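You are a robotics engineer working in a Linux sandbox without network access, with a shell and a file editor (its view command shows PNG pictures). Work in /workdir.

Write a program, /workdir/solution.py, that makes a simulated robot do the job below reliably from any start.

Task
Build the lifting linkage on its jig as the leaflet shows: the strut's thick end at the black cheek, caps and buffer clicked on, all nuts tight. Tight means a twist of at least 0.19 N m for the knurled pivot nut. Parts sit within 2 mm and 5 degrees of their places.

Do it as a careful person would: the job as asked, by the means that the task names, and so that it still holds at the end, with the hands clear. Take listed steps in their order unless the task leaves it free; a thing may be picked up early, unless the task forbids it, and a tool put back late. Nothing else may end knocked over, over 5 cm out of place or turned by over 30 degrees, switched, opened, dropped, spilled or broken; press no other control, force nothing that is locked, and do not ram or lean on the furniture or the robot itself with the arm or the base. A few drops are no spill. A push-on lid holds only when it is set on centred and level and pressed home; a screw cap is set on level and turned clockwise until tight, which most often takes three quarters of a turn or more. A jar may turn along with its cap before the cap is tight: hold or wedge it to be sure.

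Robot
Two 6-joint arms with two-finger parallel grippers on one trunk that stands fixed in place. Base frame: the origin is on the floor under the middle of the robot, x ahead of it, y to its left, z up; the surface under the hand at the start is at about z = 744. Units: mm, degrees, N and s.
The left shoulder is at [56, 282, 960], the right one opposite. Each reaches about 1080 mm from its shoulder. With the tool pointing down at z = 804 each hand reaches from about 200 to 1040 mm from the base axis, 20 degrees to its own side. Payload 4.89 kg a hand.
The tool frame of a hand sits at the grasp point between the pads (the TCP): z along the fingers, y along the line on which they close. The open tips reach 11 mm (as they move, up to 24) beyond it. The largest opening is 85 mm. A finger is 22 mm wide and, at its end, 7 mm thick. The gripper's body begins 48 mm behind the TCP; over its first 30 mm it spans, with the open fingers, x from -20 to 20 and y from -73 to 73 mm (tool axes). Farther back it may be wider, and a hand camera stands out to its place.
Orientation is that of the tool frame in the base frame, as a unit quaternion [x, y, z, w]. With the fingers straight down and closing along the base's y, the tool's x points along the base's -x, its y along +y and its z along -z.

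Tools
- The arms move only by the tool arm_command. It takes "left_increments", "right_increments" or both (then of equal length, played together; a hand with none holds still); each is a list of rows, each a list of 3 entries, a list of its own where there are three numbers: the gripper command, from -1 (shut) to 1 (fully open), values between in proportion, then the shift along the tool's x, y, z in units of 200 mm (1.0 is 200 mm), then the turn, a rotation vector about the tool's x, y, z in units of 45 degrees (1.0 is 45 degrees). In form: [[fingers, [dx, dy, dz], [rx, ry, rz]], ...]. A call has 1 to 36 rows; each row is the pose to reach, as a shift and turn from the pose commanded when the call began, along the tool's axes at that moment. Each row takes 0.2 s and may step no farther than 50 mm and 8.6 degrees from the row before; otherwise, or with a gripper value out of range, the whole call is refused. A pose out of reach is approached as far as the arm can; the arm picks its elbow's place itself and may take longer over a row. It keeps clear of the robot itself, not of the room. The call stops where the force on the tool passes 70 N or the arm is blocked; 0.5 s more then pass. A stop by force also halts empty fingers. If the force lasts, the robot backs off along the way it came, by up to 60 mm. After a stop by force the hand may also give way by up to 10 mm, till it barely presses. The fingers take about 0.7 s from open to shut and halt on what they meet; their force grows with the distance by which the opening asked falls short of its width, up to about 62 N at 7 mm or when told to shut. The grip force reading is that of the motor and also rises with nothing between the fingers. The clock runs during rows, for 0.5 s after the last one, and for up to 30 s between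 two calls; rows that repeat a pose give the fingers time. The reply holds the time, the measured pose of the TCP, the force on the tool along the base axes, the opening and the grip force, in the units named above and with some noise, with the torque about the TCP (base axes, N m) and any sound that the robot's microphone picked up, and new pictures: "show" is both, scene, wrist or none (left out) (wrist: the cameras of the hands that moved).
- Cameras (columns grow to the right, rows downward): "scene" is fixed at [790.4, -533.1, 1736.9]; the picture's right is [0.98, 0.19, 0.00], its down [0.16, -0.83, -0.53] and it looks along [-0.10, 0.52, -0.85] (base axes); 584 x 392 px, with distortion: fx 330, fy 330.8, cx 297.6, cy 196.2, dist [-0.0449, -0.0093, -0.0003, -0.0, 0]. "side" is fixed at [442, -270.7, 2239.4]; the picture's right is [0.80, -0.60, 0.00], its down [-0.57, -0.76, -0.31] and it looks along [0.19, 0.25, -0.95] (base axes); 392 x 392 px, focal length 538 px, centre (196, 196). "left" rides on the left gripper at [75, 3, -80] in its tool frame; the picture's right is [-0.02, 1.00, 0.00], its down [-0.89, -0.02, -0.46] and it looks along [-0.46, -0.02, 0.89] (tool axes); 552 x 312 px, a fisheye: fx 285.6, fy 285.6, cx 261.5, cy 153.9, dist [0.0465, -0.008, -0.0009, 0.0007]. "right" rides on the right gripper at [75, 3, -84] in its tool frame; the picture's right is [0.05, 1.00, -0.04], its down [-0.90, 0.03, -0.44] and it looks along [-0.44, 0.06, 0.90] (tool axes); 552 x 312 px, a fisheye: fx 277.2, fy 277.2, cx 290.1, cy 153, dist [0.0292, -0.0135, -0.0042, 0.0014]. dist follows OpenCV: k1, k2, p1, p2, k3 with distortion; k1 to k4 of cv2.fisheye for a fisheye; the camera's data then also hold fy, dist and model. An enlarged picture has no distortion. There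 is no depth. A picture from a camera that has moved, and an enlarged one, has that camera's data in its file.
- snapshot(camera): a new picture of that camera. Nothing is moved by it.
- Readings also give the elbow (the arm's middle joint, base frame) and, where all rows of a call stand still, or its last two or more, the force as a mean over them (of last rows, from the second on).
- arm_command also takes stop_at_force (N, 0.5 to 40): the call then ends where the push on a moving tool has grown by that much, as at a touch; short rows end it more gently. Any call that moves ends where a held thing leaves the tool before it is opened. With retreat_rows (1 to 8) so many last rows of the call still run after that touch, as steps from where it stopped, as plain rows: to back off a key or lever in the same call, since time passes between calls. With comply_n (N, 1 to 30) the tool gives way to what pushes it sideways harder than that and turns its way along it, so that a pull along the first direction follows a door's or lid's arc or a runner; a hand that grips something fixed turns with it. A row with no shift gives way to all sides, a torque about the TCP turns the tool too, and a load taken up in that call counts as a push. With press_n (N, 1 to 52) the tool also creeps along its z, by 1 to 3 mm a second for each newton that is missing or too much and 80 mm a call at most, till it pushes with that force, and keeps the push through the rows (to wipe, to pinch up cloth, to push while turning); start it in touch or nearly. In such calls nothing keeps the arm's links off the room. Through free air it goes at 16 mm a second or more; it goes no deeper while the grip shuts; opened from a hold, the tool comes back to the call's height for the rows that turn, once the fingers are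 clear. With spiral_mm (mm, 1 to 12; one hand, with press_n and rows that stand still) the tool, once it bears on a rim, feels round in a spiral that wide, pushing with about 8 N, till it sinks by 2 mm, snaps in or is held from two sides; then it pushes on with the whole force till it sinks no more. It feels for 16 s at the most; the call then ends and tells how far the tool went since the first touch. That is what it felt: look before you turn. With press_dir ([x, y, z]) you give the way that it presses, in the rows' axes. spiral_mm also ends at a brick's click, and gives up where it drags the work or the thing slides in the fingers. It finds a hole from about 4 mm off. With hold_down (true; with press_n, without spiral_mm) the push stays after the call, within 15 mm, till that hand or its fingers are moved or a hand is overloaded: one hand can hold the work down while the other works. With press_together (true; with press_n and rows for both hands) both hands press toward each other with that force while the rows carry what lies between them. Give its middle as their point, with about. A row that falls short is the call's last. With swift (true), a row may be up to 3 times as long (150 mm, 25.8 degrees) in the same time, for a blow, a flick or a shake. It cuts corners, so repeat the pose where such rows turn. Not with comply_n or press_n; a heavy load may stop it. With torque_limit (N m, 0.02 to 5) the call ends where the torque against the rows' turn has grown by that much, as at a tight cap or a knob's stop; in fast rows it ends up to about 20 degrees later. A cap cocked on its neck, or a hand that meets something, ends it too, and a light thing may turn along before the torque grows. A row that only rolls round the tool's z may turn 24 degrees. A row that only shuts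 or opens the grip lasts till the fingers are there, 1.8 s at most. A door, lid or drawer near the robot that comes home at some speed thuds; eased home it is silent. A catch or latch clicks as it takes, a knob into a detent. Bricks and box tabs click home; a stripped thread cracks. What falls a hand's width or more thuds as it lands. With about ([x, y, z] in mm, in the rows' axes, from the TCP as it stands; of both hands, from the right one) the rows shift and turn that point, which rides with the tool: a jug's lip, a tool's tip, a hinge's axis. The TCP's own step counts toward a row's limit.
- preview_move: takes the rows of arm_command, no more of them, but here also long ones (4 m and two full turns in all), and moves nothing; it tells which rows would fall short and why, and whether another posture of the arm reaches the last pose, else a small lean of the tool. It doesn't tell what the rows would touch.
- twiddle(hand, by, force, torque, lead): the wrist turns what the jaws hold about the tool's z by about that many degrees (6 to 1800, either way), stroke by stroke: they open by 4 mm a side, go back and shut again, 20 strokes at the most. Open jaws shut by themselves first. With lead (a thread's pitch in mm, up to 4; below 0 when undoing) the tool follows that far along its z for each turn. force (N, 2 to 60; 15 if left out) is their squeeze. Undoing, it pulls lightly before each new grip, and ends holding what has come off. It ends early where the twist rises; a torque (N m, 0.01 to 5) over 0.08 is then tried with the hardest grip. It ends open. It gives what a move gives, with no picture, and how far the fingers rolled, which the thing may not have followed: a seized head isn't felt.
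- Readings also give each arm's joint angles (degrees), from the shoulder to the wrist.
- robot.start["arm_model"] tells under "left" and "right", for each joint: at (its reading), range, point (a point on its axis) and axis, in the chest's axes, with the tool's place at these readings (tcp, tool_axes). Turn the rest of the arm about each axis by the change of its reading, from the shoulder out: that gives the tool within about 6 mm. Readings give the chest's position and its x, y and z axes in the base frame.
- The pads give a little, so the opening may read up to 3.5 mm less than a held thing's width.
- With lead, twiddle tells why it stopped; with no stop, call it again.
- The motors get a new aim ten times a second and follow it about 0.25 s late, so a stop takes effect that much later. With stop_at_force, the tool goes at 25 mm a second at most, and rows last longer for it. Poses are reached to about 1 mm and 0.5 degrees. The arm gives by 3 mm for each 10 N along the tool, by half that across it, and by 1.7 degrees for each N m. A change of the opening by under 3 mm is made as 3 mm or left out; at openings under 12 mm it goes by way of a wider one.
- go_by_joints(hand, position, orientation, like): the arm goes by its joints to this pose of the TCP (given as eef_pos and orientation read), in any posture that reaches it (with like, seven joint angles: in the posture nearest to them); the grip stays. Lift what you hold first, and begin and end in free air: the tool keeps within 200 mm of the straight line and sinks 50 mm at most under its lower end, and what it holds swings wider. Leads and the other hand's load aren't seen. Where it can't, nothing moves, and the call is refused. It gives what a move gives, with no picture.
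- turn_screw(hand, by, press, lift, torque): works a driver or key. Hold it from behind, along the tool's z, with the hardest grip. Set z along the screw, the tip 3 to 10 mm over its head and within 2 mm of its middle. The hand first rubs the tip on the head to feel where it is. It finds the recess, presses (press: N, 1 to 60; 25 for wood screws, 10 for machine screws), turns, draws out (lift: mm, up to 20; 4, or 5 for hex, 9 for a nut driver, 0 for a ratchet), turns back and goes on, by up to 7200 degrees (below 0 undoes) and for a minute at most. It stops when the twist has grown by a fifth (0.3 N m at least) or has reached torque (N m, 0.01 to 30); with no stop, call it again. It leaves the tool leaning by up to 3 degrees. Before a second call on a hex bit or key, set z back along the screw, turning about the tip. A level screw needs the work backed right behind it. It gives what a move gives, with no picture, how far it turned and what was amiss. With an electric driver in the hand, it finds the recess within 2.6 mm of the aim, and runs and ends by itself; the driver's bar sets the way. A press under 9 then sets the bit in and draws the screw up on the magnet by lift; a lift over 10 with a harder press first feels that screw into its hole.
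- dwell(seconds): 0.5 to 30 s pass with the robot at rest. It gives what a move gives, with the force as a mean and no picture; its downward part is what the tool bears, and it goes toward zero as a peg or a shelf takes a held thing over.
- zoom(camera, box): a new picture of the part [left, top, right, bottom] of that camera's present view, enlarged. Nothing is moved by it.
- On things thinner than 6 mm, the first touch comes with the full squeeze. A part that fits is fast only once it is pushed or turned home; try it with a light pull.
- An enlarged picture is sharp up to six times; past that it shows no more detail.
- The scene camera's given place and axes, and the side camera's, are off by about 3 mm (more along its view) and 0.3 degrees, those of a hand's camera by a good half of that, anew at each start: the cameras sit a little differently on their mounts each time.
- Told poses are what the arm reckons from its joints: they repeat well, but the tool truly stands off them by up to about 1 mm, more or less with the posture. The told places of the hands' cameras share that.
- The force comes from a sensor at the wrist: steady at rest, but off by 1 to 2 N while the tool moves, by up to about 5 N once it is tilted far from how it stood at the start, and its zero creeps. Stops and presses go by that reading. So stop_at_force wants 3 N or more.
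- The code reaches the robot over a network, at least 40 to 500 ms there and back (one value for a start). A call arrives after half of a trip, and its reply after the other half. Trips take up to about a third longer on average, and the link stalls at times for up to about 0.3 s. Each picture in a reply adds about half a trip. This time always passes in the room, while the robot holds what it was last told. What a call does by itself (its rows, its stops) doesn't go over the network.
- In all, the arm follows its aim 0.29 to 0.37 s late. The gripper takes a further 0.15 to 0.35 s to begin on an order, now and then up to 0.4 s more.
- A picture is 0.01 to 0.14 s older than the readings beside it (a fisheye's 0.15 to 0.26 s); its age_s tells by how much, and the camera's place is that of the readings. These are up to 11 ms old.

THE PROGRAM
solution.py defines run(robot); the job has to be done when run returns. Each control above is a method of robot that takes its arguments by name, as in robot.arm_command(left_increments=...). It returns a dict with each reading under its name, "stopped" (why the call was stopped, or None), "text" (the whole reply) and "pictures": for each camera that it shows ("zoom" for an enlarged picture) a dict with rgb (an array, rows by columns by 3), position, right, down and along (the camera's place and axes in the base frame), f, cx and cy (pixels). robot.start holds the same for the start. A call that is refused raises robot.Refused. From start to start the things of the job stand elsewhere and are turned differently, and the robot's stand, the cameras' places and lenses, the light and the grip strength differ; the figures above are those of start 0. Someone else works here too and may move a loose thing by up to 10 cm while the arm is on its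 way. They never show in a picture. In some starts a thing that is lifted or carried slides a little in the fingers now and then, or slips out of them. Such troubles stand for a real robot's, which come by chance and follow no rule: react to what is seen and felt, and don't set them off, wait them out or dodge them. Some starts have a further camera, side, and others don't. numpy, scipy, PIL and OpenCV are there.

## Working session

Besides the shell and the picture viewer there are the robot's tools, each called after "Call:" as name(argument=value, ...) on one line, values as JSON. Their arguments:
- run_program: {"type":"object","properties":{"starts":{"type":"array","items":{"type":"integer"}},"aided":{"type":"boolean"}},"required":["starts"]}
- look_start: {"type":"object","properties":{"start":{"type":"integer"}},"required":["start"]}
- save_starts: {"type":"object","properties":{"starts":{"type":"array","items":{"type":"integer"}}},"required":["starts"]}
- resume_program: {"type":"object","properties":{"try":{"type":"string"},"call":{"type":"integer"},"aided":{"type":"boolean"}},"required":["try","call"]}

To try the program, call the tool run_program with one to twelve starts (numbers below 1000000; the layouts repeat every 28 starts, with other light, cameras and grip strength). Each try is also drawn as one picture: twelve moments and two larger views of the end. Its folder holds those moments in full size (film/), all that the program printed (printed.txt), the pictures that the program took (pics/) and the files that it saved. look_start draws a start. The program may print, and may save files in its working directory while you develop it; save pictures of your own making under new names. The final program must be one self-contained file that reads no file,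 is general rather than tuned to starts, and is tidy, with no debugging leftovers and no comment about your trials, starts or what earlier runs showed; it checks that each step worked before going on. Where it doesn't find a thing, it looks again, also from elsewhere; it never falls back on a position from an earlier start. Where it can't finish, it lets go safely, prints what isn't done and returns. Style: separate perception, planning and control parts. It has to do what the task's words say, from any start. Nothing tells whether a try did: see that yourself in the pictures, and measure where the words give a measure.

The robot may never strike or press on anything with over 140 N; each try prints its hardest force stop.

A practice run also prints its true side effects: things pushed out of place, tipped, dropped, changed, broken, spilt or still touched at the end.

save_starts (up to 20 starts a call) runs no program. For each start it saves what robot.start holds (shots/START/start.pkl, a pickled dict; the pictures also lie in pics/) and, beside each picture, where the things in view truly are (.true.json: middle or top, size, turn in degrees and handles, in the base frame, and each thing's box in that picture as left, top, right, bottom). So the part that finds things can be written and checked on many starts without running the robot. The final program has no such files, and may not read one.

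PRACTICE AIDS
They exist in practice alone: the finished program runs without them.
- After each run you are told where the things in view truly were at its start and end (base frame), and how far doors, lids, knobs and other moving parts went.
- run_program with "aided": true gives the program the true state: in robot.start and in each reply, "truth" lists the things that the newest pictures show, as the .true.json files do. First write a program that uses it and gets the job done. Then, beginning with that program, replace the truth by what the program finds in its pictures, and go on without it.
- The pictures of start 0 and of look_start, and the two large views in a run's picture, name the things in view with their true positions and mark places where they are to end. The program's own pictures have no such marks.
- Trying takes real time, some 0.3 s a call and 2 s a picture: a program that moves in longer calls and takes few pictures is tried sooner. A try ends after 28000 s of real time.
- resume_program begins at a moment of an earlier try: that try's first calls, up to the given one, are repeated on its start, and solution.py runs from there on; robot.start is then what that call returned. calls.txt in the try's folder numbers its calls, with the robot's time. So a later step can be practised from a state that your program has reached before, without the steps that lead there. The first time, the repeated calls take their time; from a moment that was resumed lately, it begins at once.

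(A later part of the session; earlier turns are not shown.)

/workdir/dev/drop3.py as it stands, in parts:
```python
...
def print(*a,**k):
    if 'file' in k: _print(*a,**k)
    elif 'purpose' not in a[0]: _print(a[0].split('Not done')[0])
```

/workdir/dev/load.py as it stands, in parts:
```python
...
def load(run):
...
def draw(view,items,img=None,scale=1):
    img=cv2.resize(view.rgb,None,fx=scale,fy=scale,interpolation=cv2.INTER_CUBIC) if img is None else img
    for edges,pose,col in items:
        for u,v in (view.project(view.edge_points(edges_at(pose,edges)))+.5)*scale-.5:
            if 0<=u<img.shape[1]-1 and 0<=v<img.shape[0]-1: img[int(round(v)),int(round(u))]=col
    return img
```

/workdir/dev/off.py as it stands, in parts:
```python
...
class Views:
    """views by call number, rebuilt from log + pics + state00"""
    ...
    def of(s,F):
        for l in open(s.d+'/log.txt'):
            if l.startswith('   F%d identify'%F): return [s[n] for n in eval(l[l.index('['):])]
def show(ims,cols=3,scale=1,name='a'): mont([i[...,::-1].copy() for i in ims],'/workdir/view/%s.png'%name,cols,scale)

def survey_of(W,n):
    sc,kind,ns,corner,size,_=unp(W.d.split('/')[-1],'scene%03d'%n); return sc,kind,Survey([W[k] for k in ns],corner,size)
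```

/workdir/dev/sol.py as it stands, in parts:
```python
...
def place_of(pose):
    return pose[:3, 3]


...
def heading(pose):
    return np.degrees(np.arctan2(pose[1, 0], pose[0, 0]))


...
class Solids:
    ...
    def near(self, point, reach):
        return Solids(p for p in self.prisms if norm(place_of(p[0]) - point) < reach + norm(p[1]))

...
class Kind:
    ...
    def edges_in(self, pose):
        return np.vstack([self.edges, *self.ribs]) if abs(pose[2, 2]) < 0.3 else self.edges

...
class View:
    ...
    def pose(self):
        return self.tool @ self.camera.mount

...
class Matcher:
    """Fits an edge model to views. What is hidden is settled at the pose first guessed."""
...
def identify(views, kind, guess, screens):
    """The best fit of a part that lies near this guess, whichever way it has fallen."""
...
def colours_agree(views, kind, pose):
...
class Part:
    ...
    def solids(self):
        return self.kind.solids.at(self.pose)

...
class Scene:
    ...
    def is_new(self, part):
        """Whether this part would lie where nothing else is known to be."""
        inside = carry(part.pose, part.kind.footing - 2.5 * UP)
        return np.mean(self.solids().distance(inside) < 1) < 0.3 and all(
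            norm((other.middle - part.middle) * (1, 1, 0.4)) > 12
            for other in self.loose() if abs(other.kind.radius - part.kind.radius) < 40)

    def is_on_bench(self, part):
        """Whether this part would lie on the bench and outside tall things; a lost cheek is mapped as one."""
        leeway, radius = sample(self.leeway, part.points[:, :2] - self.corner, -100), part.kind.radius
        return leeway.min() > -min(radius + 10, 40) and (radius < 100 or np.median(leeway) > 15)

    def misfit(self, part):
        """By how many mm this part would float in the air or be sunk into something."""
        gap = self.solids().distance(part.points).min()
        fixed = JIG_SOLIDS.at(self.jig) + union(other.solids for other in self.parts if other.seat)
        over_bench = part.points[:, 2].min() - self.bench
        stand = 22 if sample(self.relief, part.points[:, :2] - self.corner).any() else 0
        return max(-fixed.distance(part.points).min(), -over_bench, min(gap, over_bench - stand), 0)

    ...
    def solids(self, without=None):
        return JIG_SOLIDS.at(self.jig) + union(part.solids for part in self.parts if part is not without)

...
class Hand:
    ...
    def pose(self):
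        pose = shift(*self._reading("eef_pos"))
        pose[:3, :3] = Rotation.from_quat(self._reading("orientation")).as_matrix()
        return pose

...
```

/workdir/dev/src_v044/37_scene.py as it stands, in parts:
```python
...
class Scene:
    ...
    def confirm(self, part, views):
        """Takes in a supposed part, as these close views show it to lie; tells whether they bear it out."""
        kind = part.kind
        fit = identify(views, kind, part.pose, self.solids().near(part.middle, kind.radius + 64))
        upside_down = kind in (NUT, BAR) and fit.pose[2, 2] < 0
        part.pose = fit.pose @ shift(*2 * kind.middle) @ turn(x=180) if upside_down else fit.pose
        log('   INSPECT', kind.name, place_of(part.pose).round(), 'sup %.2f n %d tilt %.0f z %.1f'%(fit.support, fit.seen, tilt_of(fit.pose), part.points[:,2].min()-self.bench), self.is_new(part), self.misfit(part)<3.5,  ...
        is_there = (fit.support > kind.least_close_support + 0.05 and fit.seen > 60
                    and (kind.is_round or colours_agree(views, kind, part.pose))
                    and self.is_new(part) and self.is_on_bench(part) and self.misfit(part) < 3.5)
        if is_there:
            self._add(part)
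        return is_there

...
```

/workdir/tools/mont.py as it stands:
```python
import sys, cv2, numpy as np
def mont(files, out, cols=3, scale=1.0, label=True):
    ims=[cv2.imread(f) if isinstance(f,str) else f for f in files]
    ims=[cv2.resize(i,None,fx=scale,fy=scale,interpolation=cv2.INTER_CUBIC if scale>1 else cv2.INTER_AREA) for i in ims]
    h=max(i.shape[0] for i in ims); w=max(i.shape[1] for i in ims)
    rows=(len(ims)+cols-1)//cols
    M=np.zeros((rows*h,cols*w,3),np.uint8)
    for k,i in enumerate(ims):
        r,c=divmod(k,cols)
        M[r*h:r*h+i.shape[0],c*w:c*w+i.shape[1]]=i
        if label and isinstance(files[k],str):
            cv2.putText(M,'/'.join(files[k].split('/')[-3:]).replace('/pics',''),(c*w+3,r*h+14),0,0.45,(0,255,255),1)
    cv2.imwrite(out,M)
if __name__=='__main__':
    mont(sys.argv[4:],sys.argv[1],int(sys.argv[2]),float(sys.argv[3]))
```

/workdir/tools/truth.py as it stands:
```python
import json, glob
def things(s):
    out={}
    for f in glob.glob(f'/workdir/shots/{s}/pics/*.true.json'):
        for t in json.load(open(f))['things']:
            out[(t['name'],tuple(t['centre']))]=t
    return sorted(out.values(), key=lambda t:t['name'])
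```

```bash
cd /workdir && cat tools/sum.py && for s in 15 20 23 24; do echo "=== $s"; ls runs/053_start$s | tr '\n' ' ' | cut -c1-1500; echo; grep -n -E "SEAT|LEG|INJECT|TROUBLE|SUSPECTS|identify" runs/053_start$s/log.txt | tail -22 | cut -c1-220; done
```

```text
import sys,re,glob
for run in sys.argv[1:]:
  for d in sorted(glob.glob('/workdir/runs/'+run+('' if 'start' in run else '_*')),key=lambda d:int(d.split('start')[1])):
    out=[]; cur=-1; still=None
    for l in open(d+'/log.txt'):
        l=re.sub(r' stops so far: \d+, the hardest at \d+ N','',l.rstrip())
        if l.startswith('SEAT'): cur=int(l.split()[1])
        elif l.startswith('TROUBLE') and 'no way to its' not in l: out.append('%d:'%cur+('DROP' if 'purpose' in l else 'SLIP' if 'left the tool' in l else 'moved' if 'not where' in l else 'nofind' if 'is found' in l else 'T'+l[17:90]))
        elif 'INSPECT' in l: out.append('%d:I%s %s'%(cur,lastF,l[l.index('sup')+4:].replace(' True','')))
        elif 'KNOCKED' in l: out.append(l.strip())
        elif ' identify ' in l: lastF=l.split()[0]
        elif l.startswith('GIVEUP'): out.append('%d:GIVEUP'%cur)
        elif l.startswith('END'): out.append(l)
        elif l.startswith(' LEG'):
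            c=float(re.search(r'cost ([\d.]+)',l)[1])
            if ' stop ' in l: out.append('%d:stop(%s,%.0f)'%(cur,l.split()[2],c))
            elif c>12: out.append('%d:cost%.0f'%(cur,c))
        elif 'pushed' in l and max([abs(float(x)) for x in re.findall(r'-?[0-9.]+',l)]+[0])>1.2: out.append('%d:'%cur+re.sub(' +',' ',l.strip()))
        elif 'nutplan' in l and ('False' in l or 'None' in l): out.append(l.strip())
        elif re.search('thud|crack|slid |overload|70 N|blocked|slip',l): out.append('%d:%s %s'%(cur,l.split()[0],re.sub(r'.* o [-\d.]+ [-\d.]+ ','',l)[:110]))
        elif 'check_hold' in l and l.startswith('   F'):
            s=float(l.split()[3])
            if still is None: still=s
            else:
                if s>still+0.08: out.append('%d:slid %s %.2f>%.2f %s'%(cur,l.split()[0],s,still,re.sub(' +',' ',l[l.index('['):])))
                still=None
        elif re.match(r'\S*(Error|Exception)',l): out.append(l[:150])
    print(d.split('/')[-1],'; '.join(o for i,o in enumerate(out) if not(i and o==out[i-1])).replace(' tilt ',' t').replace(' n ',' n').replace(' z ',' z'))
=== 15
adv056.pkl adv076.pkl adv098.pkl adv126.pkl adv161.pkl adv190.pkl adv213.pkl adv233.pkl adv253.pkl adv274.pkl adv328.pkl adv348.pkl adv368.pkl adv388.pkl adv417.pkl adv464.pkl calls.txt film film.png fits.pkl log.txt pics pics.pkl printed.txt scene120.pkl scene149.pkl scene155.pkl scene184.pkl scene300.pkl scene411.pkl scene440.pkl solution.py state00.pkl state01.pkl state02.pkl state03.pkl state04.pkl state05.pkl state06.pkl state07.pkl state08.pkl state09.pkl state10.pkl 

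519: LEG right flanged bush last cost 9.9 w 19 [ 658. -550.  742.] [-0. -0. -0.] -> [771.8 -89.5 760.2] [ -0.  -0. -25.]
550:SEAT 8 flanged bush on the rear head pin call 348 cpu 113 {'snapshot': 1, 'arm_command': 381, 'zoom': 109} t= 605.5
551:TROUBLE Trouble ('there is no way to its seat',)
552: LEG right flanged bush last cost 9.8 w 19 [ 545. -524.  742.] [ -0.   0. -15.] -> [ 806.4 -379.8  760.2] [ -0.  -0. -25.]
582:SEAT 9 flanged bush on the front head pin call 368 cpu 115 {'snapshot': 1, 'arm_command': 409, 'zoom': 115} t= 634.6
583:TROUBLE Trouble ('there is no way to its seat',)
584: LEG right flanged bush last cost 9.6 w 19 [ 486. -513.  742.] [-0. -0.  0.] -> [ 723.7 -365.3  760.2] [-0. -0.  5.]
614:SEAT 10 linkage bar on the rear bushes call 388 cpu 116 {'snapshot': 1, 'arm_command': 436, 'zoom': 122} t= 663.6
615:TROUBLE Trouble ('there is no way to its seat',)
616: LEG right linkage bar last cost 4.9 w 26 [690. -74. 743.] [-0. -1. 71.] -> [ 830.5 -241.8  763.4] [-0. -0. 80.]
632:INJECT drop at [ 715.3 -104.5  841. ]
633:TROUBLE Trouble ('the right arm was stopped (dropped on purpose)',)
639:   SUSPECTS 411 [[700.0, -89.0, 742.0], [665.0, -367.0, 740.0], [681.0, -368.0, 749.0], [704.0, -365.0, 751.0]]
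643:   F305 identify [413, 415, 417]
644: LEG right linkage bar last cost 5.1 w 26 [635.  56. 743.] [ 0.  1. 81.] -> [ 830.5 -241.8  763.4] [-0. -0. 80.]
660:INJECT drop at [ 786.4 -170.9  858.7]
661:TROUBLE Trouble ('the right arm was stopped (dropped on purpose)',)
667:   SUSPECTS 440 [[561.0, -372.0, 760.0], [687.0, -367.0, 742.0], [723.0, -360.0, 749.0], [777.0, -132.0, 782.0]]
671:   F314 identify [442, 444, 446]
675:   F315 identify [448, 450, 452]
679:   F316 identify [454, 456, 458]
683:   F317 identify [460, 462, 464]
=== 20
adv058.pkl adv094.pkl adv115.pkl adv134.pkl adv169.pkl adv205.pkl adv209.pkl adv238.pkl adv274.pkl adv329.pkl adv356.pkl adv378.pkl adv400.pkl adv420.pkl adv438.pkl adv459.pkl adv479.pkl adv509.pkl adv538.pkl adv598.pkl adv646.pkl calls.txt film film.png fits.pkl log.txt pics pics.pkl printed.txt scene076.pkl scene082.pkl scene088.pkl scene157.pkl scene163.pkl scene192.pkl scene198.pkl scene232.pkl scene300.pkl scene350.pkl scene503.pkl scene532.pkl scene622.pkl solution.py state00.pkl state01.pkl state02.pkl state03.pkl state04.pkl state05.pkl state06.pkl state07.pkl state08.pkl state09.pkl state10.pkl state11.pkl 

721:TROUBLE Trouble ('there is no way to its seat',)
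723: LEG left linkage bar last cost 6.0 w 26 [590. 233. 731.] [-0. -2. 87.] -> [770.7  60.4 751.6] [-0.  0. 90.]
739:INJECT drop at [665.  161.3 847. ]
740:TROUBLE Trouble ('the left arm was stopped (dropped on purpose)',)
746:   SUSPECTS 503 [[568.0, 177.0, 730.0], [498.0, -21.0, 736.0], [468.0, 258.0, 736.0], [515.0, 197.0, 739.0]]
750:   F349 identify [505, 507, 509]
751: LEG left linkage bar last cost 6.4 w 26 [569. 176. 732.] [-1. -5. 80.] -> [770.7  60.4 751.6] [-0.  0. 90.]
767:INJECT drop at [658.8 124.3 847.4]
768:TROUBLE Trouble ('the left arm was stopped (dropped on purpose)',)
774:   SUSPECTS 532 [[616.0, 131.0, 730.0], [684.0, 400.0, 758.0], [630.0, 130.0, 739.0], [497.0, -21.0, 737.0]]
778:   F358 identify [534, 536, 538]
779: LEG left linkage bar last cost 5.6 w 26 [519. 258. 731.] [ 0.  1. 79.] -> [770.7  60.4 751.6] [-0.  0. 90.]
845:SEAT 11 linkage bar on the front bushes call 598 cpu 197 {'snapshot': 2, 'arm_command': 932, 'zoom': 223} t= 1432.2
846:TROUBLE Trouble ('there is no way to its seat',)
848: LEG left linkage bar last cost 7.3 w 26 [615. 131. 731.] [-0. -2. 89.] -> [686.7  60.6 751.6] [-0.  0. 90.]
864:INJECT drop at [628.3 116.8 829.1]
865:TROUBLE Trouble ('the left arm was stopped (dropped on purpose)',)
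871:   SUSPECTS 622 [[495.0, -119.0, 738.0], [752.0, 59.0, 780.0], [791.0, 53.0, 732.0], [469.0, -116.0, 739.0]]
875:   F377 identify [624, 626, 628]
879:   F378 identify [630, 632, 634]
883:   F379 identify [636, 638, 640]
887:   F380 identify [642, 644, 646]
=== 23
adv062.pkl adv076.pkl adv100.pkl adv122.pkl adv151.pkl adv180.pkl adv209.pkl adv248.pkl adv268.pkl adv291.pkl adv312.pkl adv330.pkl adv350.pkl adv371.pkl adv389.pkl adv419.pkl adv467.pkl adv554.pkl calls.txt film film.png fits.pkl log.txt pics pics.pkl printed.txt scene056.pkl scene145.pkl scene174.pkl scene203.pkl scene413.pkl scene442.pkl scene493.pkl scene527.pkl solution.py state00.pkl state01.pkl state02.pkl state03.pkl state04.pkl state05.pkl state06.pkl state07.pkl state08.pkl state09.pkl state10.pkl 

652:   SUSPECTS 413 [[814.0, 175.0, 768.0], [786.0, 168.0, 758.0], [972.0, -2.0, 748.0], [848.0, 184.0, 779.0]]
656:   F314 identify [415, 417, 419]
657: LEG left linkage bar last cost 5.6 w 26 [575. 279. 738.] [  0.   1. -78.] -> [889.7 146.3 758.6] [  0.  -0. -78.]
673:INJECT drop at [850.2 163.5 864.6]
674:TROUBLE Trouble ('the left arm was stopped (dropped on purpose)',)
680:   SUSPECTS 442 [[989.0, -5.0, 767.0], [981.0, -24.0, 766.0], [790.0, -87.0, 764.0], [673.0, -119.0, 745.0]]
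685:   F323 identify [445, 447, 449]
689:   F324 identify [451, 453, 455]
693:   F325 identify [457, 459, 461]
697:   F326 identify [463, 465, 467]
712:   SUSPECTS 493 [[980.0, -29.0, 768.0], [931.0, 154.0, 775.0], [797.0, 162.0, 769.0], [919.0, 161.0, 776.0]]
716:   F327 identify [495, 497, 499]
721:   F328 identify [502, 504, 506]
725:   F329 identify [508, 510, 512]
729:   F330 identify [514, 516, 518]
730: LEG left linkage bar last cost 11.0 w 26 [819. 176. 769.] [ 10. -17. -81.] -> [889.7 146.3 758.6] [  0.  -0. -78.]
734:TROUBLE Trouble ('the linkage bar is not where it was seen',)
738:   SUSPECTS 527 [[988.0, -9.0, 767.0], [826.0, 174.0, 780.0], [864.0, -104.0, 764.0], [960.0, -58.0, 770.0]]
743:   F333 identify [530, 532, 534]
748:   F334 identify [537, 539, 541]
753:   F335 identify [544, 546, 548]
757:   F336 identify [550, 552, 554]
=== 24
adv058.pkl adv077.pkl adv099.pkl adv141.pkl adv171.pkl adv200.pkl adv211.pkl adv232.pkl adv256.pkl adv278.pkl adv299.pkl adv318.pkl adv337.pkl adv357.pkl adv387.pkl adv428.pkl adv457.pkl adv492.pkl adv573.pkl calls.txt film film.png fits.pkl log.txt pics pics.pkl printed.txt scene122.pkl scene128.pkl scene135.pkl scene165.pkl scene194.pkl scene381.pkl scene410.pkl scene439.pkl scene468.pkl scene517.pkl scene567.pkl solution.py state00.pkl state01.pkl state02.pkl state03.pkl state04.pkl state05.pkl state06.pkl state07.pkl state08.pkl state09.pkl state10.pkl 

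632:TROUBLE Trouble ('the linkage bar is not where it was seen',)
637:   SUSPECTS 439 [[582.0, -189.0, 751.0], [546.0, 185.0, 741.0], [798.0, 55.0, 760.0], [633.0, 186.0, 760.0]]
641:   F285 identify [441, 443, 445]
645:   F286 identify [447, 449, 451]
649:   F287 identify [453, 455, 457]
651: LEG right linkage bar stop cost 83.0 w 22 [794.  53. 769.] [ 11. -26. -70.] -> [601.4  -6.9 751.9] [ 17. -45. -70.]
655:TROUBLE Trouble ('the linkage bar is not where it was seen',)
660:   SUSPECTS 468 [[581.0, -189.0, 751.0], [546.0, 185.0, 741.0], [570.0, 202.0, 752.0], [632.0, 242.0, 759.0]]
664:   F290 identify [470, 472, 474]
668:   F291 identify [476, 478, 480]
672:   F292 identify [482, 484, 486]
676:   F293 identify [488, 490, 492]
690:   SUSPECTS 517 [[540.0, 248.0, 741.0], [581.0, -53.0, 740.0], [791.0, 56.0, 772.0], [732.0, -24.0, 740.0]]
695:   F294 identify [520, 522, 524]
699:   F295 identify [526, 528, 530]
703:   F296 identify [532, 534, 536]
708:   F297 identify [539, 541, 543]
710: LEG left linkage bar last cost 16.5 w 26 [633. 216. 742.] [  0.   0. -88.] -> [800.1  34.5 762.2] [  0.  -0. -84.]
726:INJECT drop at [699.7 170.5 858.3]
727:TROUBLE Trouble ('the left arm was stopped (dropped on purpose)',)
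733:   SUSPECTS 567 [[543.0, 133.0, 740.0], [454.0, 394.0, 739.0], [568.0, -121.0, 740.0], [789.0, 56.0, 778.0]]
737:   F306 identify [569, 571, 573]
```

```bash
cd /workdir && cat dev/src/20_models.py
```

```text
# ======================================================================================
# Models of the hand, the jig and the parts
# ======================================================================================

FULL_OPENING = 85.4
FIRM = 52.0
POINTING_DOWN = turn(y=180)


def tip_reach(opening):
    """How far the fingertips stand beyond the TCP; the fingers swing on links."""
    return np.sqrt(57.5 ** 2 - (37 - (FULL_OPENING - opening) / 2) ** 2) - 33


def finger_solids(opening):
    """Both fingers and the palm, in the tool frame."""
    y, tip = opening / 2, tip_reach(opening)
    link = shift(0, 13.2, -77.5) @ turn(x=-np.degrees(np.arcsin((y - 5.7) / 57.5)))
    finger = (box((-11, 11), (y, y + 8), (tip - 38, tip))
              + box((-8, 8), (y + 8, y + 15), (tip - 32, tip - 10))
              + box((-14, 14), (y + 2, y + 22), (tip - 46, tip - 32))
              + box((-14, 14), (y + 14, y + 32), (-85, tip - 44))
              + box((-20, 20), (-6, 6), (0, 63.5)).at(link))
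    return finger + finger.at(turn(z=180)) + box((-38, 38), (-42, 42), (-150, -66), 30)


def finger_points(opening):
    """Points on the hand's outside, its camera included, in the tool frame."""
    y, tip = opening / 2, tip_reach(opening)
    levels = ((0, 11, 8), (5, 11, 8), (10, 11, 13), (17, 11, 15), (25, 11, 17), (33, 14, 21),
              (40, 20, 25), (46, 20, 32), (60, 20, 34))
    finger = np.vstack([lattice(np.linspace(-x, x, 6), np.linspace(y, y + out, 3), [tip - back])
                        for back, x, out in levels])
    body = lattice(np.linspace(-55, 100, 14), [-20, 0, 20], [-66])
    return np.vstack([finger, finger * (1, -1, 1), body])


POCKET_X, PIN_Y, EYE_X = 140.0, 42.0, 122.4
JIG_HEIGHT = 10.0
BARREL_RADIUS = 9.3
THREAD_PITCH, THREAD_LENGTH = 1.5, 9.0
JIG_HALF = (204.0, 84.0)
PINS = ((0, -PIN_Y), (0, PIN_Y))
COLUMN_STUD, HEAD_STUD, BUFFER_PEG = (18, -10), (-18, 10), (-14, 0)

# The jig's frame lies in the middle of its top face, with x from COLUMN to HEAD.
JIG_MARKS = np.vstack([frame(24, 50, 0, (s * POCKET_X, 0)) for s in (-1, 1)]
                      + [frame(30, 8, 0, (s * 62, -72)) for s in (-1, 1)]
                      + [ring(5.35, 0.2, at) for at in product((-194, 194), (-74, 74))])
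JIG_RIM = frame(*JIG_HALF, 0, corner=8)
JIG_GUIDES = union((box((-35.3, 35.3), (62.3, 69.3), (0, 6.7))
                    + box((28.3, 35.3), (45, 62.3), (0, 6.7))
                    + box((-35.3, -28.3), (45, 62.3), (0, 6.7))).at(shift(x) @ turn(z=angle))
                   for x in (-POCKET_X, POCKET_X) for angle in (0, 180))
JIG_SOLIDS = JIG_GUIDES + box(*[(-half, half) for half in JIG_HALF], (-JIG_HEIGHT, 0), 6)


@dataclass(frozen=True, eq=False)
class Grasp:
    tool: np.ndarray                # the tool's pose in the part's frame
    width: float
    cost: float
    slack: float = 7.0              # by how much wider the fingers come and go

    @property
    def opening(self):
        return self.width + self.slack

    @cached_property
    def points(self):
        """The outside of the hand, open and shut, in the tool frame."""
        return np.vstack([finger_points(self.opening), finger_points(self.width)[::3]])


def grasps(at, width, floor, yaws=(0,), pitches=(0,), depth=7.0, cost=0.0, about=np.eye(4)):
    """Grasps of a point, pitched about the closing axis, with the fingertips kept above a floor."""
    result = []
    for yaw, pitch in product(yaws, sorted({sign * pitch for pitch in pitches for sign in (-1, 1)})):
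        slant = np.radians(abs(pitch))
        beyond = min(depth, (at[2] - floor - 11 * np.sin(slant)) / np.cos(slant))
        aside = np.sign(pitch) * min(5.0, 11 * np.tan(slant)) * (beyond < 3)
        tool = (shift(*at) @ about @ turn(z=yaw) @ POINTING_DOWN @ turn(y=pitch)
                @ shift(aside, 0, beyond + abs(aside) * np.tan(slant) - tip_reach(width)))
        result.append(Grasp(tool, width, cost))
    return result


def plate_grasps():
    """Grasps across a cheek; the shallow ones serve where it leans with one edge on the bench."""
    return [grasp for y in (0, -12, 12, -24, 24, -36, 36)
            for floor, pitches, cost in ((1.3, (0, 8, 16), 0), (4.2, (0,), 20))
            for grasp in grasps((0, y, 4.5), 56, floor, (-90, 90), pitches, cost=cost + (y / 16) ** 2)]


ROUND_PITCHES = (0, 8, 16, 24, 32, 40)


@dataclass(frozen=True, eq=False)
class Kind:
    """A kind of part. Its frame has z upward when the part is built in."""
    name: str
    count: int
    solids: Solids
    edges: np.ndarray
    face: float                     # height of the flat outline by which it is searched for
    colours: tuple                  # pairs of a colour's name and points that show it
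    least_support: float            # below this, a fit from afar is taken for something else
    grasps: list
    pushes: tuple                   # where fingertips can push it home: x, y, z and their opening
    symmetries: tuple = (np.eye(4),)
    rests: tuple = (0.0,)           # heights of its frame over the bench, as it may be found
    rolls: tuple = (0,)             # the angles about its length at which it may lie or be let go
    least_close_support: float = 0.45
    ribs: tuple = ()                # lines that show well only when it stands on its edge

    def edges_in(self, pose):
        return np.vstack([self.edges, *self.ribs]) if abs(pose[2, 2]) < 0.3 else self.edges

    def landmarks(self, pose):
        """The edges by which it is recognized; those of the strut look the same however it is rolled."""
        return STRUT_SHAFT if self is STRUT else self.edges_in(pose)

    @cached_property
    def radius(self):
        return norm(self.edges[:, :2], axis=1).max()

    @cached_property
    def skin(self):
        return self.solids.skin()

    @cached_property
    def middle(self):
        return self.face / 2 * UP

    @cached_property
    def sag(self):
        """How far it may slide down between the fingers and still be held."""
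        return max(10.0, self.skin[:, 2].max() / 2)

    @cached_property
    def tumbles(self):
        """The turns about its middle by which it may have come to lie after a fall."""
        if self.is_round:
            turns = [turn(z=angle) @ turn(y=tilt) for tilt in range(0, 181, 30)
                     for angle in (range(0, 360, 20 if tilt == 90 else 30) if tilt % 180 else [0])]
        else:
            depth, length = np.ptp(self.edges[:, 1::-1], axis=0)
            rolls = np.union1d(self.rolls, np.linspace(-20, 20, 3 + 2 * int(depth / 60)))
            turns = [turn(y=pitch) @ turn(x=roll) for roll in ([0] if self is STRUT else rolls)
                     for pitch in np.linspace(-16, 16, 3 + 2 * int(length / 50))]
        return [shift(*self.middle) @ turned @ shift(*-self.middle) for turned in turns]

    @property
    def footing(self):
        return self.colours[0][1]

    @property
    def is_round(self):
        return self.symmetries is ANY_TURN


ANY_TURN = tuple(turn(z=angle) for angle in range(0, 360, 15))
HALF_TURN = (np.eye(4), turn(z=180))
PLATE = box((-28, 28), (-62, 62), (0, 7.6), 5)
PLATE_RIM = frame(28, 62, 7.4, corner=6)


def pinned_cheek(name, colour, stud, pegs):
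    solids = PLATE + post(7, (8, 15), stud) + post(4, (15, 28.3), stud)
    edges = [PLATE_RIM, ring(7, 14.6, stud), ring(4, 28.3, stud), ring(2.7, 29.6, stud)]
    for at in PINS:
        solids += post(6, (8, 39.7), at) + post(5, (39.7, 55.7), at)
        edges += [ring(6, 39.7, at), ring(4.6, 55.7, at), ring(3.6, 56.5, at),
                  outline(6, (*at, 20), (*at, 38), 3)]
    for at in pegs:
        solids += post(4, (8, 15.6), at)
        edges += [ring(4, 15.6, at), ring(2.7, 17, at)]
    by_pin = [grasp for at in PINS for grasp in grasps(
        (*at, 33), 12, 10, range(0, 360, 45), (0, 15, 30), depth=12, cost=8)]
    by_pin = [grasp for grasp in by_pin
              if solids.distance(carry(grasp.tool, finger_points(grasp.opening))).min() > 2]
    return Kind(name, 1, solids, np.vstack(edges), 7.4,
                ((colour, lattice((-20, 20), (-54, -30, 30, 54), [8])),), 0.52, plate_grasps() + by_pin,
                tuple((*at, 56.5, 0) for at in PINS))


def outer_cheek(name, colour):
    edges = np.vstack([frame(28, 62, 8, corner=6)] + [ring(6.3, 8, at) for at in PINS])
    return Kind(name, 1, PLATE, edges, 8.0, ((colour, lattice((-18, 18), (-52, -20, 20, 52), [8])),),
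                0.55, plate_grasps(), ((0, -19, 8, 0), (0, 19, 8, 0)), HALF_TURN, rests=(12.0, 0.0))


def linkage_bar():
    """One that has fallen on its side is taken by its faces, leant over and let drop flat."""
    eyes = ((-POCKET_X, 0), (POCKET_X, 0))
    solids = box((-128, 128), (-13, 13), (0, 21.5)) + union(post(16.4, (0, 21), at) for at in eyes)
    top = np.vstack([ring(*rim, at) for at in eyes for rim in ((9.9, 21), (10.9, 22), (16.4, 21.5))]
                    + [line((-124, y, 21.5), (124, y, 21.5), 5) for y in (-12.9, 12.9)])
    holds = [grasp for x in (0, -15, 15, -30, 30, -45, 45)
             for floor, pitches, cost in ((3, (0, 10, 20), 0), (12, (0,), 20))
             for grasp in grasps((x, 0, 12), 26, floor, (0,), pitches, 9, cost + (x / 10) ** 2)]
    holds += [grasp for x, roll in product((0, -30, 30), (-90, 90))
              for grasp in grasps((x, 0, 11), 22, 0, depth=1, cost=(x / 10) ** 2, about=turn(x=roll))]
    return Kind("linkage bar", 2, solids, np.vstack([top, edges_at(shift(z=21.5) @ turn(x=180), top)]), 21.5,
                (("metal", lattice(range(-120, 121, 30), [0], [16])),), 0.54, holds,
                ((-118, 0, 22, 0), (118, 0, 22, 0)), HALF_TURN,
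                rolls=(0, -42, 42, 90), least_close_support=0.48)


# The strut's frame lies on its axis between the eyes, with x from the thick end to the rod's.
# The lines across its shaft lie inside it, and so count only in its flat outline.
STRUT_SHAFT = np.vstack([outline(BARREL_RADIUS, (-105, 0, 0), (17, 0, 0), 2.5),
                         outline(3.9, (24, 0, 0), (104, 0, 0), 3),
                         *(edges_at(turn(y=90), ring(9.4, x)) for x in (-60, -31.5)),
                         *(line((x, -8, 0), (x, 8, 0), 1) for x in (-107, -60, -31.5, 18)),
                         *(line((x, -2, 0), (x, 2, 0), 0.7) for x in (-130, 130))])
STRUT_EYES = np.vstack([ring(radius, side * z, (x, 0)) for x in (-EYE_X, EYE_X) for side in (-1, 1)
                        for radius, z in ((4.4, 3.35), (5, 4), (8.4, 4), (9, 3.35))])

# Poses in the jig's frame, across both cheeks, from which a rolled strut drops flat on to its eyes.
STRUT_BRIDGES = [raised(pose, 8 - carry(pose, STRUT_EYES[:, :3])[:, 2].min())
                 for pose in (turn(z=-9) @ turn(x=roll) for roll in range(-50, 51, 10))]


def gas_strut():
    solids = ((post(BARREL_RADIUS, (-108.4, 19.5)) + post(3.9, (-114, 114))).at(turn(y=90))
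              + union(post(9, (-3.3, 3.3), (x, 0)) for x in (-EYE_X, EYE_X)))
    colours = (("black", lattice((-100, -85, -70, -20, -5, 10), [0], [0])),
               ("white", lattice((-50, -46, -42), [0], [0])))
    holds = grasps((-30, 0, 0), 18.6, -11, (0, 180), (0, 12, 24))
    holds += [grasp for x, cost in ((-30, 2), (-60, 16), (0, 16)) for roll in range(-90, 90, 10)
              for grasp in grasps((x, 0, 0), 18.6, -4, (0, 180), cost=cost, about=turn(x=roll))]
    return Kind("gas strut", 1, solids, np.vstack([STRUT_EYES, STRUT_SHAFT]), 0.0, colours, 0.52, holds,
                ((-90, 0, BARREL_RADIUS, 0), (95, 0, 3.9, 0)), (np.eye(4), turn(x=180)),
                rests=(20.0, 12.0), rolls=tuple(range(-80, 91, 10)))


def plug(name, count, colour, radius, height, chamfer):
    """A closed plastic cylinder that is pushed on to a stud."""
    shoulder, top = height - chamfer, radius - chamfer
    edges = [ring(radius, shoulder), ring(top, height), ring(radius, 0.3), ring(4.6, 0),
             outline(radius, (0, 0, 1), (0, 0, shoulder))]
    return Kind(name, count, post(radius, (0, shoulder)) + post(top, (shoulder, height)),
                np.vstack(edges), shoulder, ((colour, ring(top / 2, height)[::4, :3]),), 0.56,
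                grasps((0, 0, 0.6 * height), 2 * radius, 1.5, pitches=ROUND_PITCHES),
                ((0, 0, height, 0),), ANY_TURN)


COLUMN_CHEEK = pinned_cheek("pinned column cheek", "black", COLUMN_STUD, [BUFFER_PEG])
HEAD_CHEEK = pinned_cheek("pinned head cheek", "white", HEAD_STUD, [])
OUTER_COLUMN_CHEEK = outer_cheek("outer column cheek", "black")
OUTER_HEAD_CHEEK = outer_cheek("outer head cheek", "white")
BAR = linkage_bar()
STRUT = gas_strut()
CAP = plug("eye cap", 2, "red", 7.9, 9.6, 1.1)
BUFFER = plug("buffer", 1, "yellow", 9.5, 19.6, 2.0)
BUSH = Kind("flanged bush", 4, post(14, (0, 2.7)) + post(9.5, (2.7, 23.7)),
            np.vstack([ring(13.9, 2.7), ring(9.5, 23.7), ring(8.3, 25.6), ring(6.9, 25.6),
                       ring(13.9, 0.3), ring(6.9, 0), outline(9.5, (0, 0, 8), (0, 0, 23))]),
            24.6, (("bronze", ring(8.2, 25)[::4, :3]), ("hole", ring(2, 25)[::5, :3])), 0.39,
            grasps((0, 0, 17), 19, 6, pitches=ROUND_PITCHES, depth=9), ((0, 0, 3, 22),), ANY_TURN)
NUT = Kind("knurled pivot nut", 4, post(13.9, (0, 12)),
           np.vstack([ring(5.3, 12), ring(13.8, 12), ring(5.3, 0), ring(13.2, 0)]),
           12.0, (("metal", ring(9.5, 12)[::4, :3]), ("hole", ring(1.5, 12)[::5, :3])), 0.63,
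           grasps((0, 0, 7), 27.8, 2.5, pitches=ROUND_PITCHES), ((0, 0, 12, 15),), ANY_TURN,
           least_close_support=0.36,
           ribs=tuple(edges_at(turned, line((13.8, 0, 1), (13.8, 0, 11))) for turned in ANY_TURN))
KINDS = (COLUMN_CHEEK, HEAD_CHEEK, OUTER_COLUMN_CHEEK, OUTER_HEAD_CHEEK, BAR, STRUT,
         CAP, BUFFER, BUSH, NUT)

# Each colour as a share of white, and the least and the most by which the light may scale it.
COLOURS = {"white": ((0.9, 0.88, 0.85), 0.7, 1.5), "black": ((0.25, 0.25, 0.25), 0.2, 1.6),
           "metal": ((0.55, 0.54, 0.52), 0.6, 2.0), "hole": ((0.05, 0.05, 0.04), 0.0, 4.0),
           "red": ((0.82, 0.26, 0.18), 0.6, 1.4), "yellow": ((0.95, 0.78, 0.2), 0.7, 1.4),
           "bronze": ((0.43, 0.36, 0.19), 0.6, 1.6)}


@dataclass(frozen=True, eq=False)
class Seat:
    """Where a part belongs, in the jig's frame."""
    kind: Kind
    where: str
    pose: np.ndarray
    entry: float                    # how far above its place the part first meets a pin or a guide
    force: float = 15.0             # the push that it may take to get there

    @property
    def clicks(self):
        return self.kind in (CAP, BUFFER)

    def __str__(self):
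        return f"{self.kind.name} {self.where}"


def leaflet():
    """The seats in the order of the leaflet."""
    column, head = shift(-POCKET_X), shift(POCKET_X)
    studs = {"column": column @ shift(*COLUMN_STUD), "head": head @ shift(*HEAD_STUD)}
    rows = {"rear": PIN_Y, "front": -PIN_Y}
    pins = {f"on the {row} {end} pin": cheek @ shift(0, y)
            for end, cheek in (("column", column), ("head", head)) for row, y in rows.items()}
    slant = np.degrees(np.arctan2(*place_of(studs["head"])[1::-1]))
    return [Seat(COLUMN_CHEEK, "in its pocket", column, 6.7),
            Seat(HEAD_CHEEK, "in its pocket", head, 6.7),
            Seat(STRUT, "on the studs", shift(z=19) @ turn(z=slant), 14.6),
            *(Seat(CAP, f"on the {end} stud", raised(stud, 23), 6.6, FIRM) for end, stud in studs.items()),
            Seat(BUFFER, "on its peg", column @ shift(*BUFFER_PEG, 8), 9.0, FIRM),
            *(Seat(BUSH, where, raised(pin, 8), 48.5) for where, pin in pins.items()),
            *(Seat(BAR, f"on the {row} bushes", shift(0, y, 11.2), 22.4, FIRM) for row, y in rows.items()),
            Seat(OUTER_COLUMN_CHEEK, "on its pins", raised(column, 33.6), 22.9),
            Seat(OUTER_HEAD_CHEEK, "on its pins", raised(head, 33.6), 22.9),
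            *(Seat(NUT, where, raised(pin, 41.6), 14.9) for where, pin in pins.items())]
```

```bash
cd /workdir/dev && cat load.py | head -40; cat showfit.py; cat > t31.py <<'E'
from off import *
ims=[]
for run,n in (('053_start15',440),('053_start20',622),('053_start23',442),('053_start24',439)):
    W=Views(run); sc,kind,sv=survey_of(W,n)
    ims+= [v.rgb for v in sv.views]
    print(run,[v.rgb.shape for v in sv.views], sc.bench)
show(ims,3,0.6)
E
python3 t31.py
```

```text
import sys,glob,pickle,json,time
sys.path[:0]=['/workdir/dev','/workdir/tools']
from sol import *
from mont import mont
from truth import things
np.set_printoptions(suppress=True, precision=2, linewidth=200)
class Cam(HandCamera):
    def __init__(s,told): s.told_mount=s.mount=told; s.white=np.full(3,230.)
def load(run):
    if not run.startswith('/'): run='/workdir/runs/'+run
    P=pickle.load(open(run+'/pics.pkl','rb')); files=sorted(glob.glob(run+'/pics/*_zoom.json'),key=lambda f:int(f.split('/')[-1].split('_')[0]))
    J=[(json.load(open(f)),f) for f in files]
    cams={}; V=[]; k=0
    for p in P:
        pic=dict(p['picture'])
        for kk in range(k,len(J)):
            if np.allclose(J[kk][0]['position'],pic['position']) and np.allclose(J[kk][0]['along'],pic['along']): break
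        else: V.append(None); continue
        k=kk+1
        pic['rgb']=cv2.imread(J[kk][1][:-4]+'png')[...,::-1].copy()
        c=cams.setdefault(p['cam'],Cam(p['told'])); c.mount=p['mount']
        v=View(pic,c,p['opening']); v.n=p['n']; v.file=J[kk][1][:-4]+'png'; V.append(v)
    return V,list(cams.values())
def save(name,rgb): cv2.imwrite('/workdir/view/'+name+'.png',np.uint8(np.clip(rgb,0,255))[...,::-1])
def draw(view,items,img=None,scale=1):
    img=cv2.resize(view.rgb,None,fx=scale,fy=scale,interpolation=cv2.INTER_CUBIC) if img is None else img
    for edges,pose,col in items:
        for u,v in (view.project(view.edge_points(edges_at(pose,edges)))+.5)*scale-.5:
            if 0<=u<img.shape[1]-1 and 0<=v<img.shape[0]-1: img[int(round(v)),int(round(u))]=col
    return img
from load import *
run=sys.argv[1]; V,C=load(run); V={v.n:v for v in V if v}; F=pickle.load(open('/workdir/runs/%s/fits.pkl'%run,'rb')); ims=[]
for a in sys.argv[4:]:
    if a[0]=='n': im=V[int(a[1:])].rgb[...,::-1].copy(); cv2.putText(im,a,(3,14),0,.5,(0,255,255)); ims.append(im); continue
    i,*sel=a.split(':'); f=F[int(i)]
    for k,(n,e) in enumerate(zip(f['views'],f['edges'])):
        if sel and str(k) not in sel: continue
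        im=draw(V[n],[(np.float64(e),f['pose'],(255,0,255))])[...,::-1].copy(); cv2.putText(im,'F%s n%d'%(i,n),(3,14),0,.5,(0,255,255)); ims.append(im)
mont(ims,'/workdir/view/a.png',int(sys.argv[2]),float(sys.argv[3]))
053_start15 [(552, 552, 3), (552, 552, 3), (552, 552, 3)] 742.1858217331753
053_start20 [(552, 552, 3), (552, 552, 3), (552, 552, 3)] 730.3743650316349
053_start23 [(552, 552, 3), (552, 552, 3), (552, 552, 3)] 737.3832585927087
053_start24 [(552, 552, 3), (552, 552, 3), (552, 552, 3)] 740.9636422035699
```

View /workdir/view/a.png

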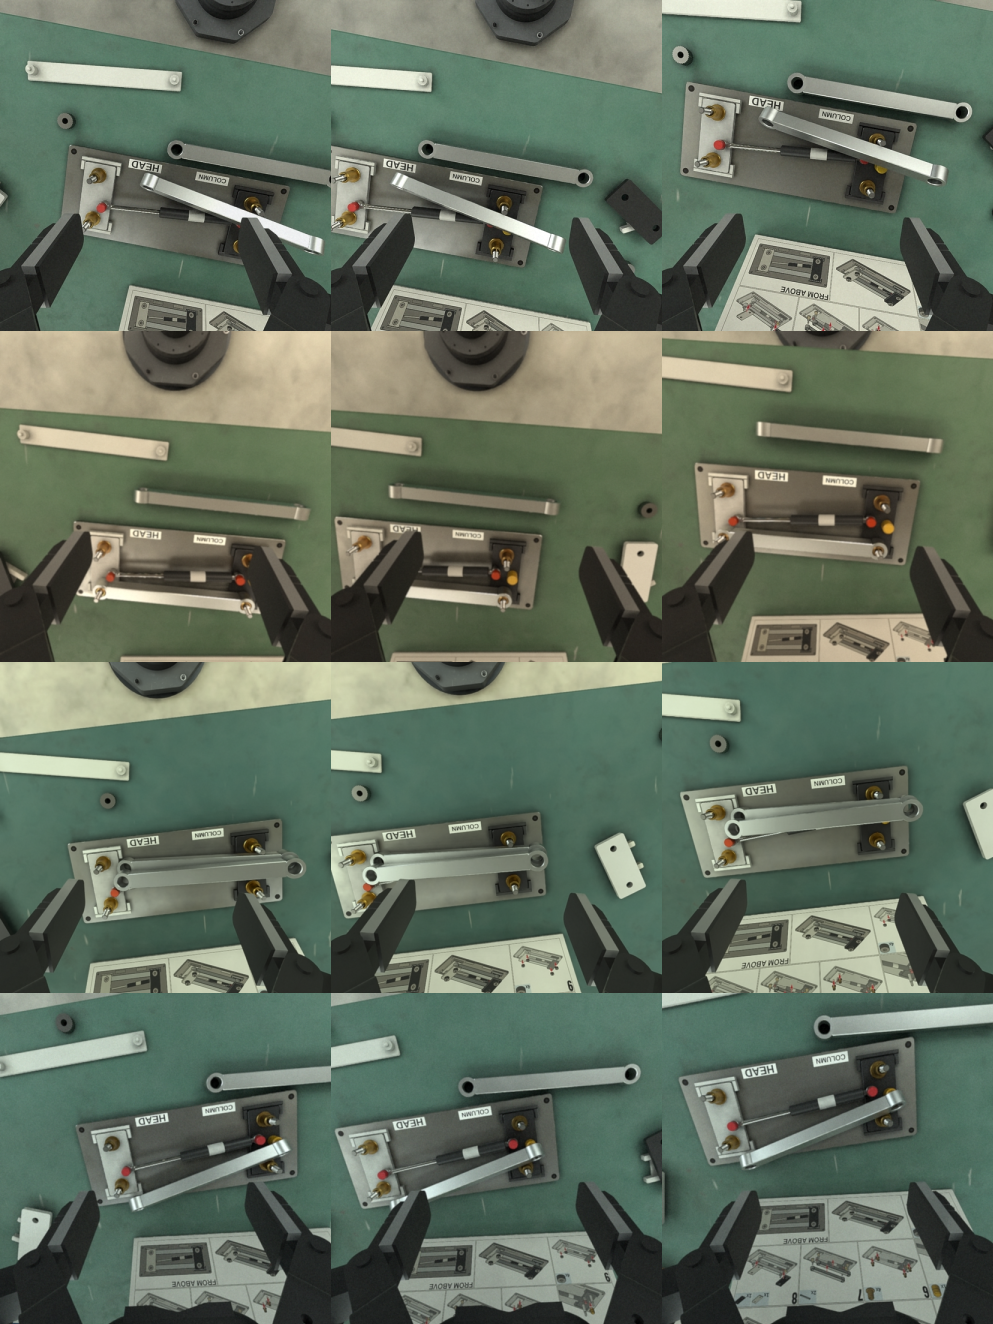

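```bash
cd /workdir/dev && cat > t32.py <<'E'
from off import *
ims=[]
for run,n,F in (('053_start15',440,317),('053_start24',439,287),('053_start24',517,296),('053_start23',527,334)):
    W=Views(run); sc,kind,sv=survey_of(W,n); f=pickle.load(open(W.d+'/fits.pkl','rb'))[F]
    views=W.of(F); scr=sc.solids().near(place_of(f['guess']),220)
    fit=identify(views,kind,f['guess'],scr); p=Part(kind,fit.pose)
    print(run,F,'sup %.2f n %d'%(fit.support,fit.seen),p.middle,'head',heading(fit.pose),'axes z',fit.pose[2,:3],'col',colours_agree(views,kind,p.pose),'new',sc.is_new(p),'bench',sc.is_on_bench(p),'misfit',sc.misfit(p))
    m=Matcher(views,kind.edges_in(fit.pose),fit.pose,scr+p.solids)
    ims+=[draw(v,[(e,fit.pose,(255,0,255))]) for v,e,_ in m.shown]
show(ims,3,0.75)
E
python3 t32.py; sed -n 626,656p ../runs/053_start24/log.txt | cut -c1-200
```

```text
053_start15 317 sup 0.44 n 1219 [ 771.34 -136.48  792.37] head 71.95308948424169 axes z [ 0.15  0.99 -0.03] col True new True bench True misfit 1.8162913
053_start24 287 sup 0.66 n 1359 [802.66  56.47 774.37] head 110.36239035617257 axes z [0.03 0.88 0.47] col True new True bench True misfit 0.51928043
053_start24 296 sup 0.47 n 1242 [796.64  47.79 779.92] head 110.09732188108885 axes z [ 0.02  1.   -0.05] col True new True bench True misfit 7.901709
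053_start23 334 sup 0.70 n 1265 [824.12 172.21 801.59] head 103.04815005988554 axes z [ 0.13 -0.09  0.99] col True new True bench True misfit 4.974897
   F282 identify [424, 426, 428]
  #429 arm l rows 19  t 841.5 r6 p [418.0, 558.6, 1089.2] F [-0.5, 0.2, -0.1] M [-0.02, -0.11, 0.0] o 85.2 0.0 
 LEG right linkage bar stop cost 83.0 w 22 [793.  53. 770.] [ 11. -26. -70.] -> [601.4  -6.9 751.9] [ 17. -45. -70.]
  #430 arm r rows 23  t 847.7 r3 p [760.0, 137.5, 967.6] F [-0.8, -1.4, 0.1] M [0.14, -0.1, 0.07] o 85.2 0.1 
   F283 locate sup 0.40 n 425 [-0.21 -1.27 -1.48] [ 0.1  -1.29  0.02]
   F284 locate sup 0.45 n 214 [ 0.16 -0.24 -0.46] [-0. -0.  0.]
TROUBLE Trouble ('the linkage bar is not where it was seen',)
  #433 arm r rows 21  t 853.1 r3 p [419.9, -560.4, 1086.7] F [-0.4, -0.1, 0.3] M [0.01, -0.04, 0.0] o 85.2 0.0 
  #434 arm l rows 20  t 857.9 r2 p [713.7, -12.9, 1039.4] F [-0.5, 0.0, 0.2] M [-0.02, -0.08, -0.03] o 85.2 0.1 
  #436 arm l rows 8  t 860.5 r1 p [712.5, 127.2, 1040.3] F [-0.3, -0.8, 0.4] M [0.12, -0.09, -0.04] o 85.2 0.1 
  #438 arm l rows 7  t 862.9 r1 p [782.7, 76.7, 1041.2] F [-0.7, 0.2, -0.3] M [-0.05, -0.1, 0.0] o 84.9 0.1 
   SUSPECTS 439 [[582.0, -189.0, 751.0], [546.0, 185.0, 741.0], [798.0, 55.0, 760.0], [633.0, 186.0, 760.0]]
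  #440 arm l rows 16  t 873.5 r4 p [571.9, -108.5, 1003.8] F [0.7, 0.3, 0.4] M [-0.04, 0.11, 0.0] o 85.2 0.1 
  #442 arm l rows 15  t 877.7 r2 p [502.5, -185.3, 1005.0] F [-1.0, 0.5, 0.1] M [-0.06, -0.13, -0.01] o 85.2 0.0 
  #444 arm l rows 15  t 881.6 r2 p [565.8, -267.3, 1004.8] F [-0.1, 0.5, 0.0] M [-0.08, -0.04, 0.0] o 85.2 0.0 
   F285 identify [441, 443, 445]
  #446 arm l rows 25  t 893.4 r5 p [534.3, 264.1, 994.0] F [-0.1, 0.3, 1.1] M [-0.04, -0.06, -0.02] o 85.2 0.0 
  #448 arm l rows 15  t 897.4 r2 p [465.9, 188.3, 995.1] F [-1.1, -0.1, 0.4] M [0.01, -0.17, -0.01] o 85.2 0.1 
  #450 arm l rows 15  t 901.4 r2 p [529.5, 106.6, 995.7] F [-0.8, 0.8, 0.3] M [-0.13, -0.11, -0.01] o 85.2 0.1 
   F286 identify [447, 449, 451]
  #452 arm l rows 25  t 912.4 r5 p [787.6, 135.2, 1015.0] F [-0.2, 0.5, 0.4] M [-0.09, -0.04, 0.0] o 85.2 0.1 
  #454 arm l rows 15  t 916.4 r2 p [718.4, 58.3, 1014.4] F [-0.5, 0.4, 0.3] M [-0.03, -0.07, -0.01] o 85.2 0.1 
  #456 arm l rows 15  t 920.4 r2 p [782.1, -23.2, 1013.5] F [0.0, 1.0, 0.9] M [-0.15, -0.01, 0.0] o 85.2 0.1 
   F287 identify [453, 455, 457]
  #458 arm l rows 19  t 934.2 r6 p [420.2, 559.3, 1091.9] F [0.0, 0.2, 1.1] M [-0.04, -0.01, 0.0] o 85.2 0.1 
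 LEG right linkage bar stop cost 83.0 w 22 [794.  53. 769.] [ 11. -26. -70.] -> [601.4  -6.9 751.9] [ 17. -45. -70.]
  #459 arm r rows 23  t 939.5 r3 p [760.0, 137.0, 964.4] F [-1.8, -1.6, 0.2] M [0.19, -0.23, 0.07] o 85.2 0.0 
   F288 locate sup 0.41 n 424 [-0.21 -1.06 -1.39] [ 0.18 -1.39  0.07]
   F289 locate sup 0.46 n 235 [ 0.15 -0.19 -0.46] [-0. -0.  0.]
TROUBLE Trouble ('the linkage bar is not where it was seen',)
  #462 arm r rows 21  t 945.1 r2 p [415.7, -558.2, 1087.3] F [-0.7, -0.2, 0.0] M [0.02, -0.1, 0.01] o 85.2 0.0 
```

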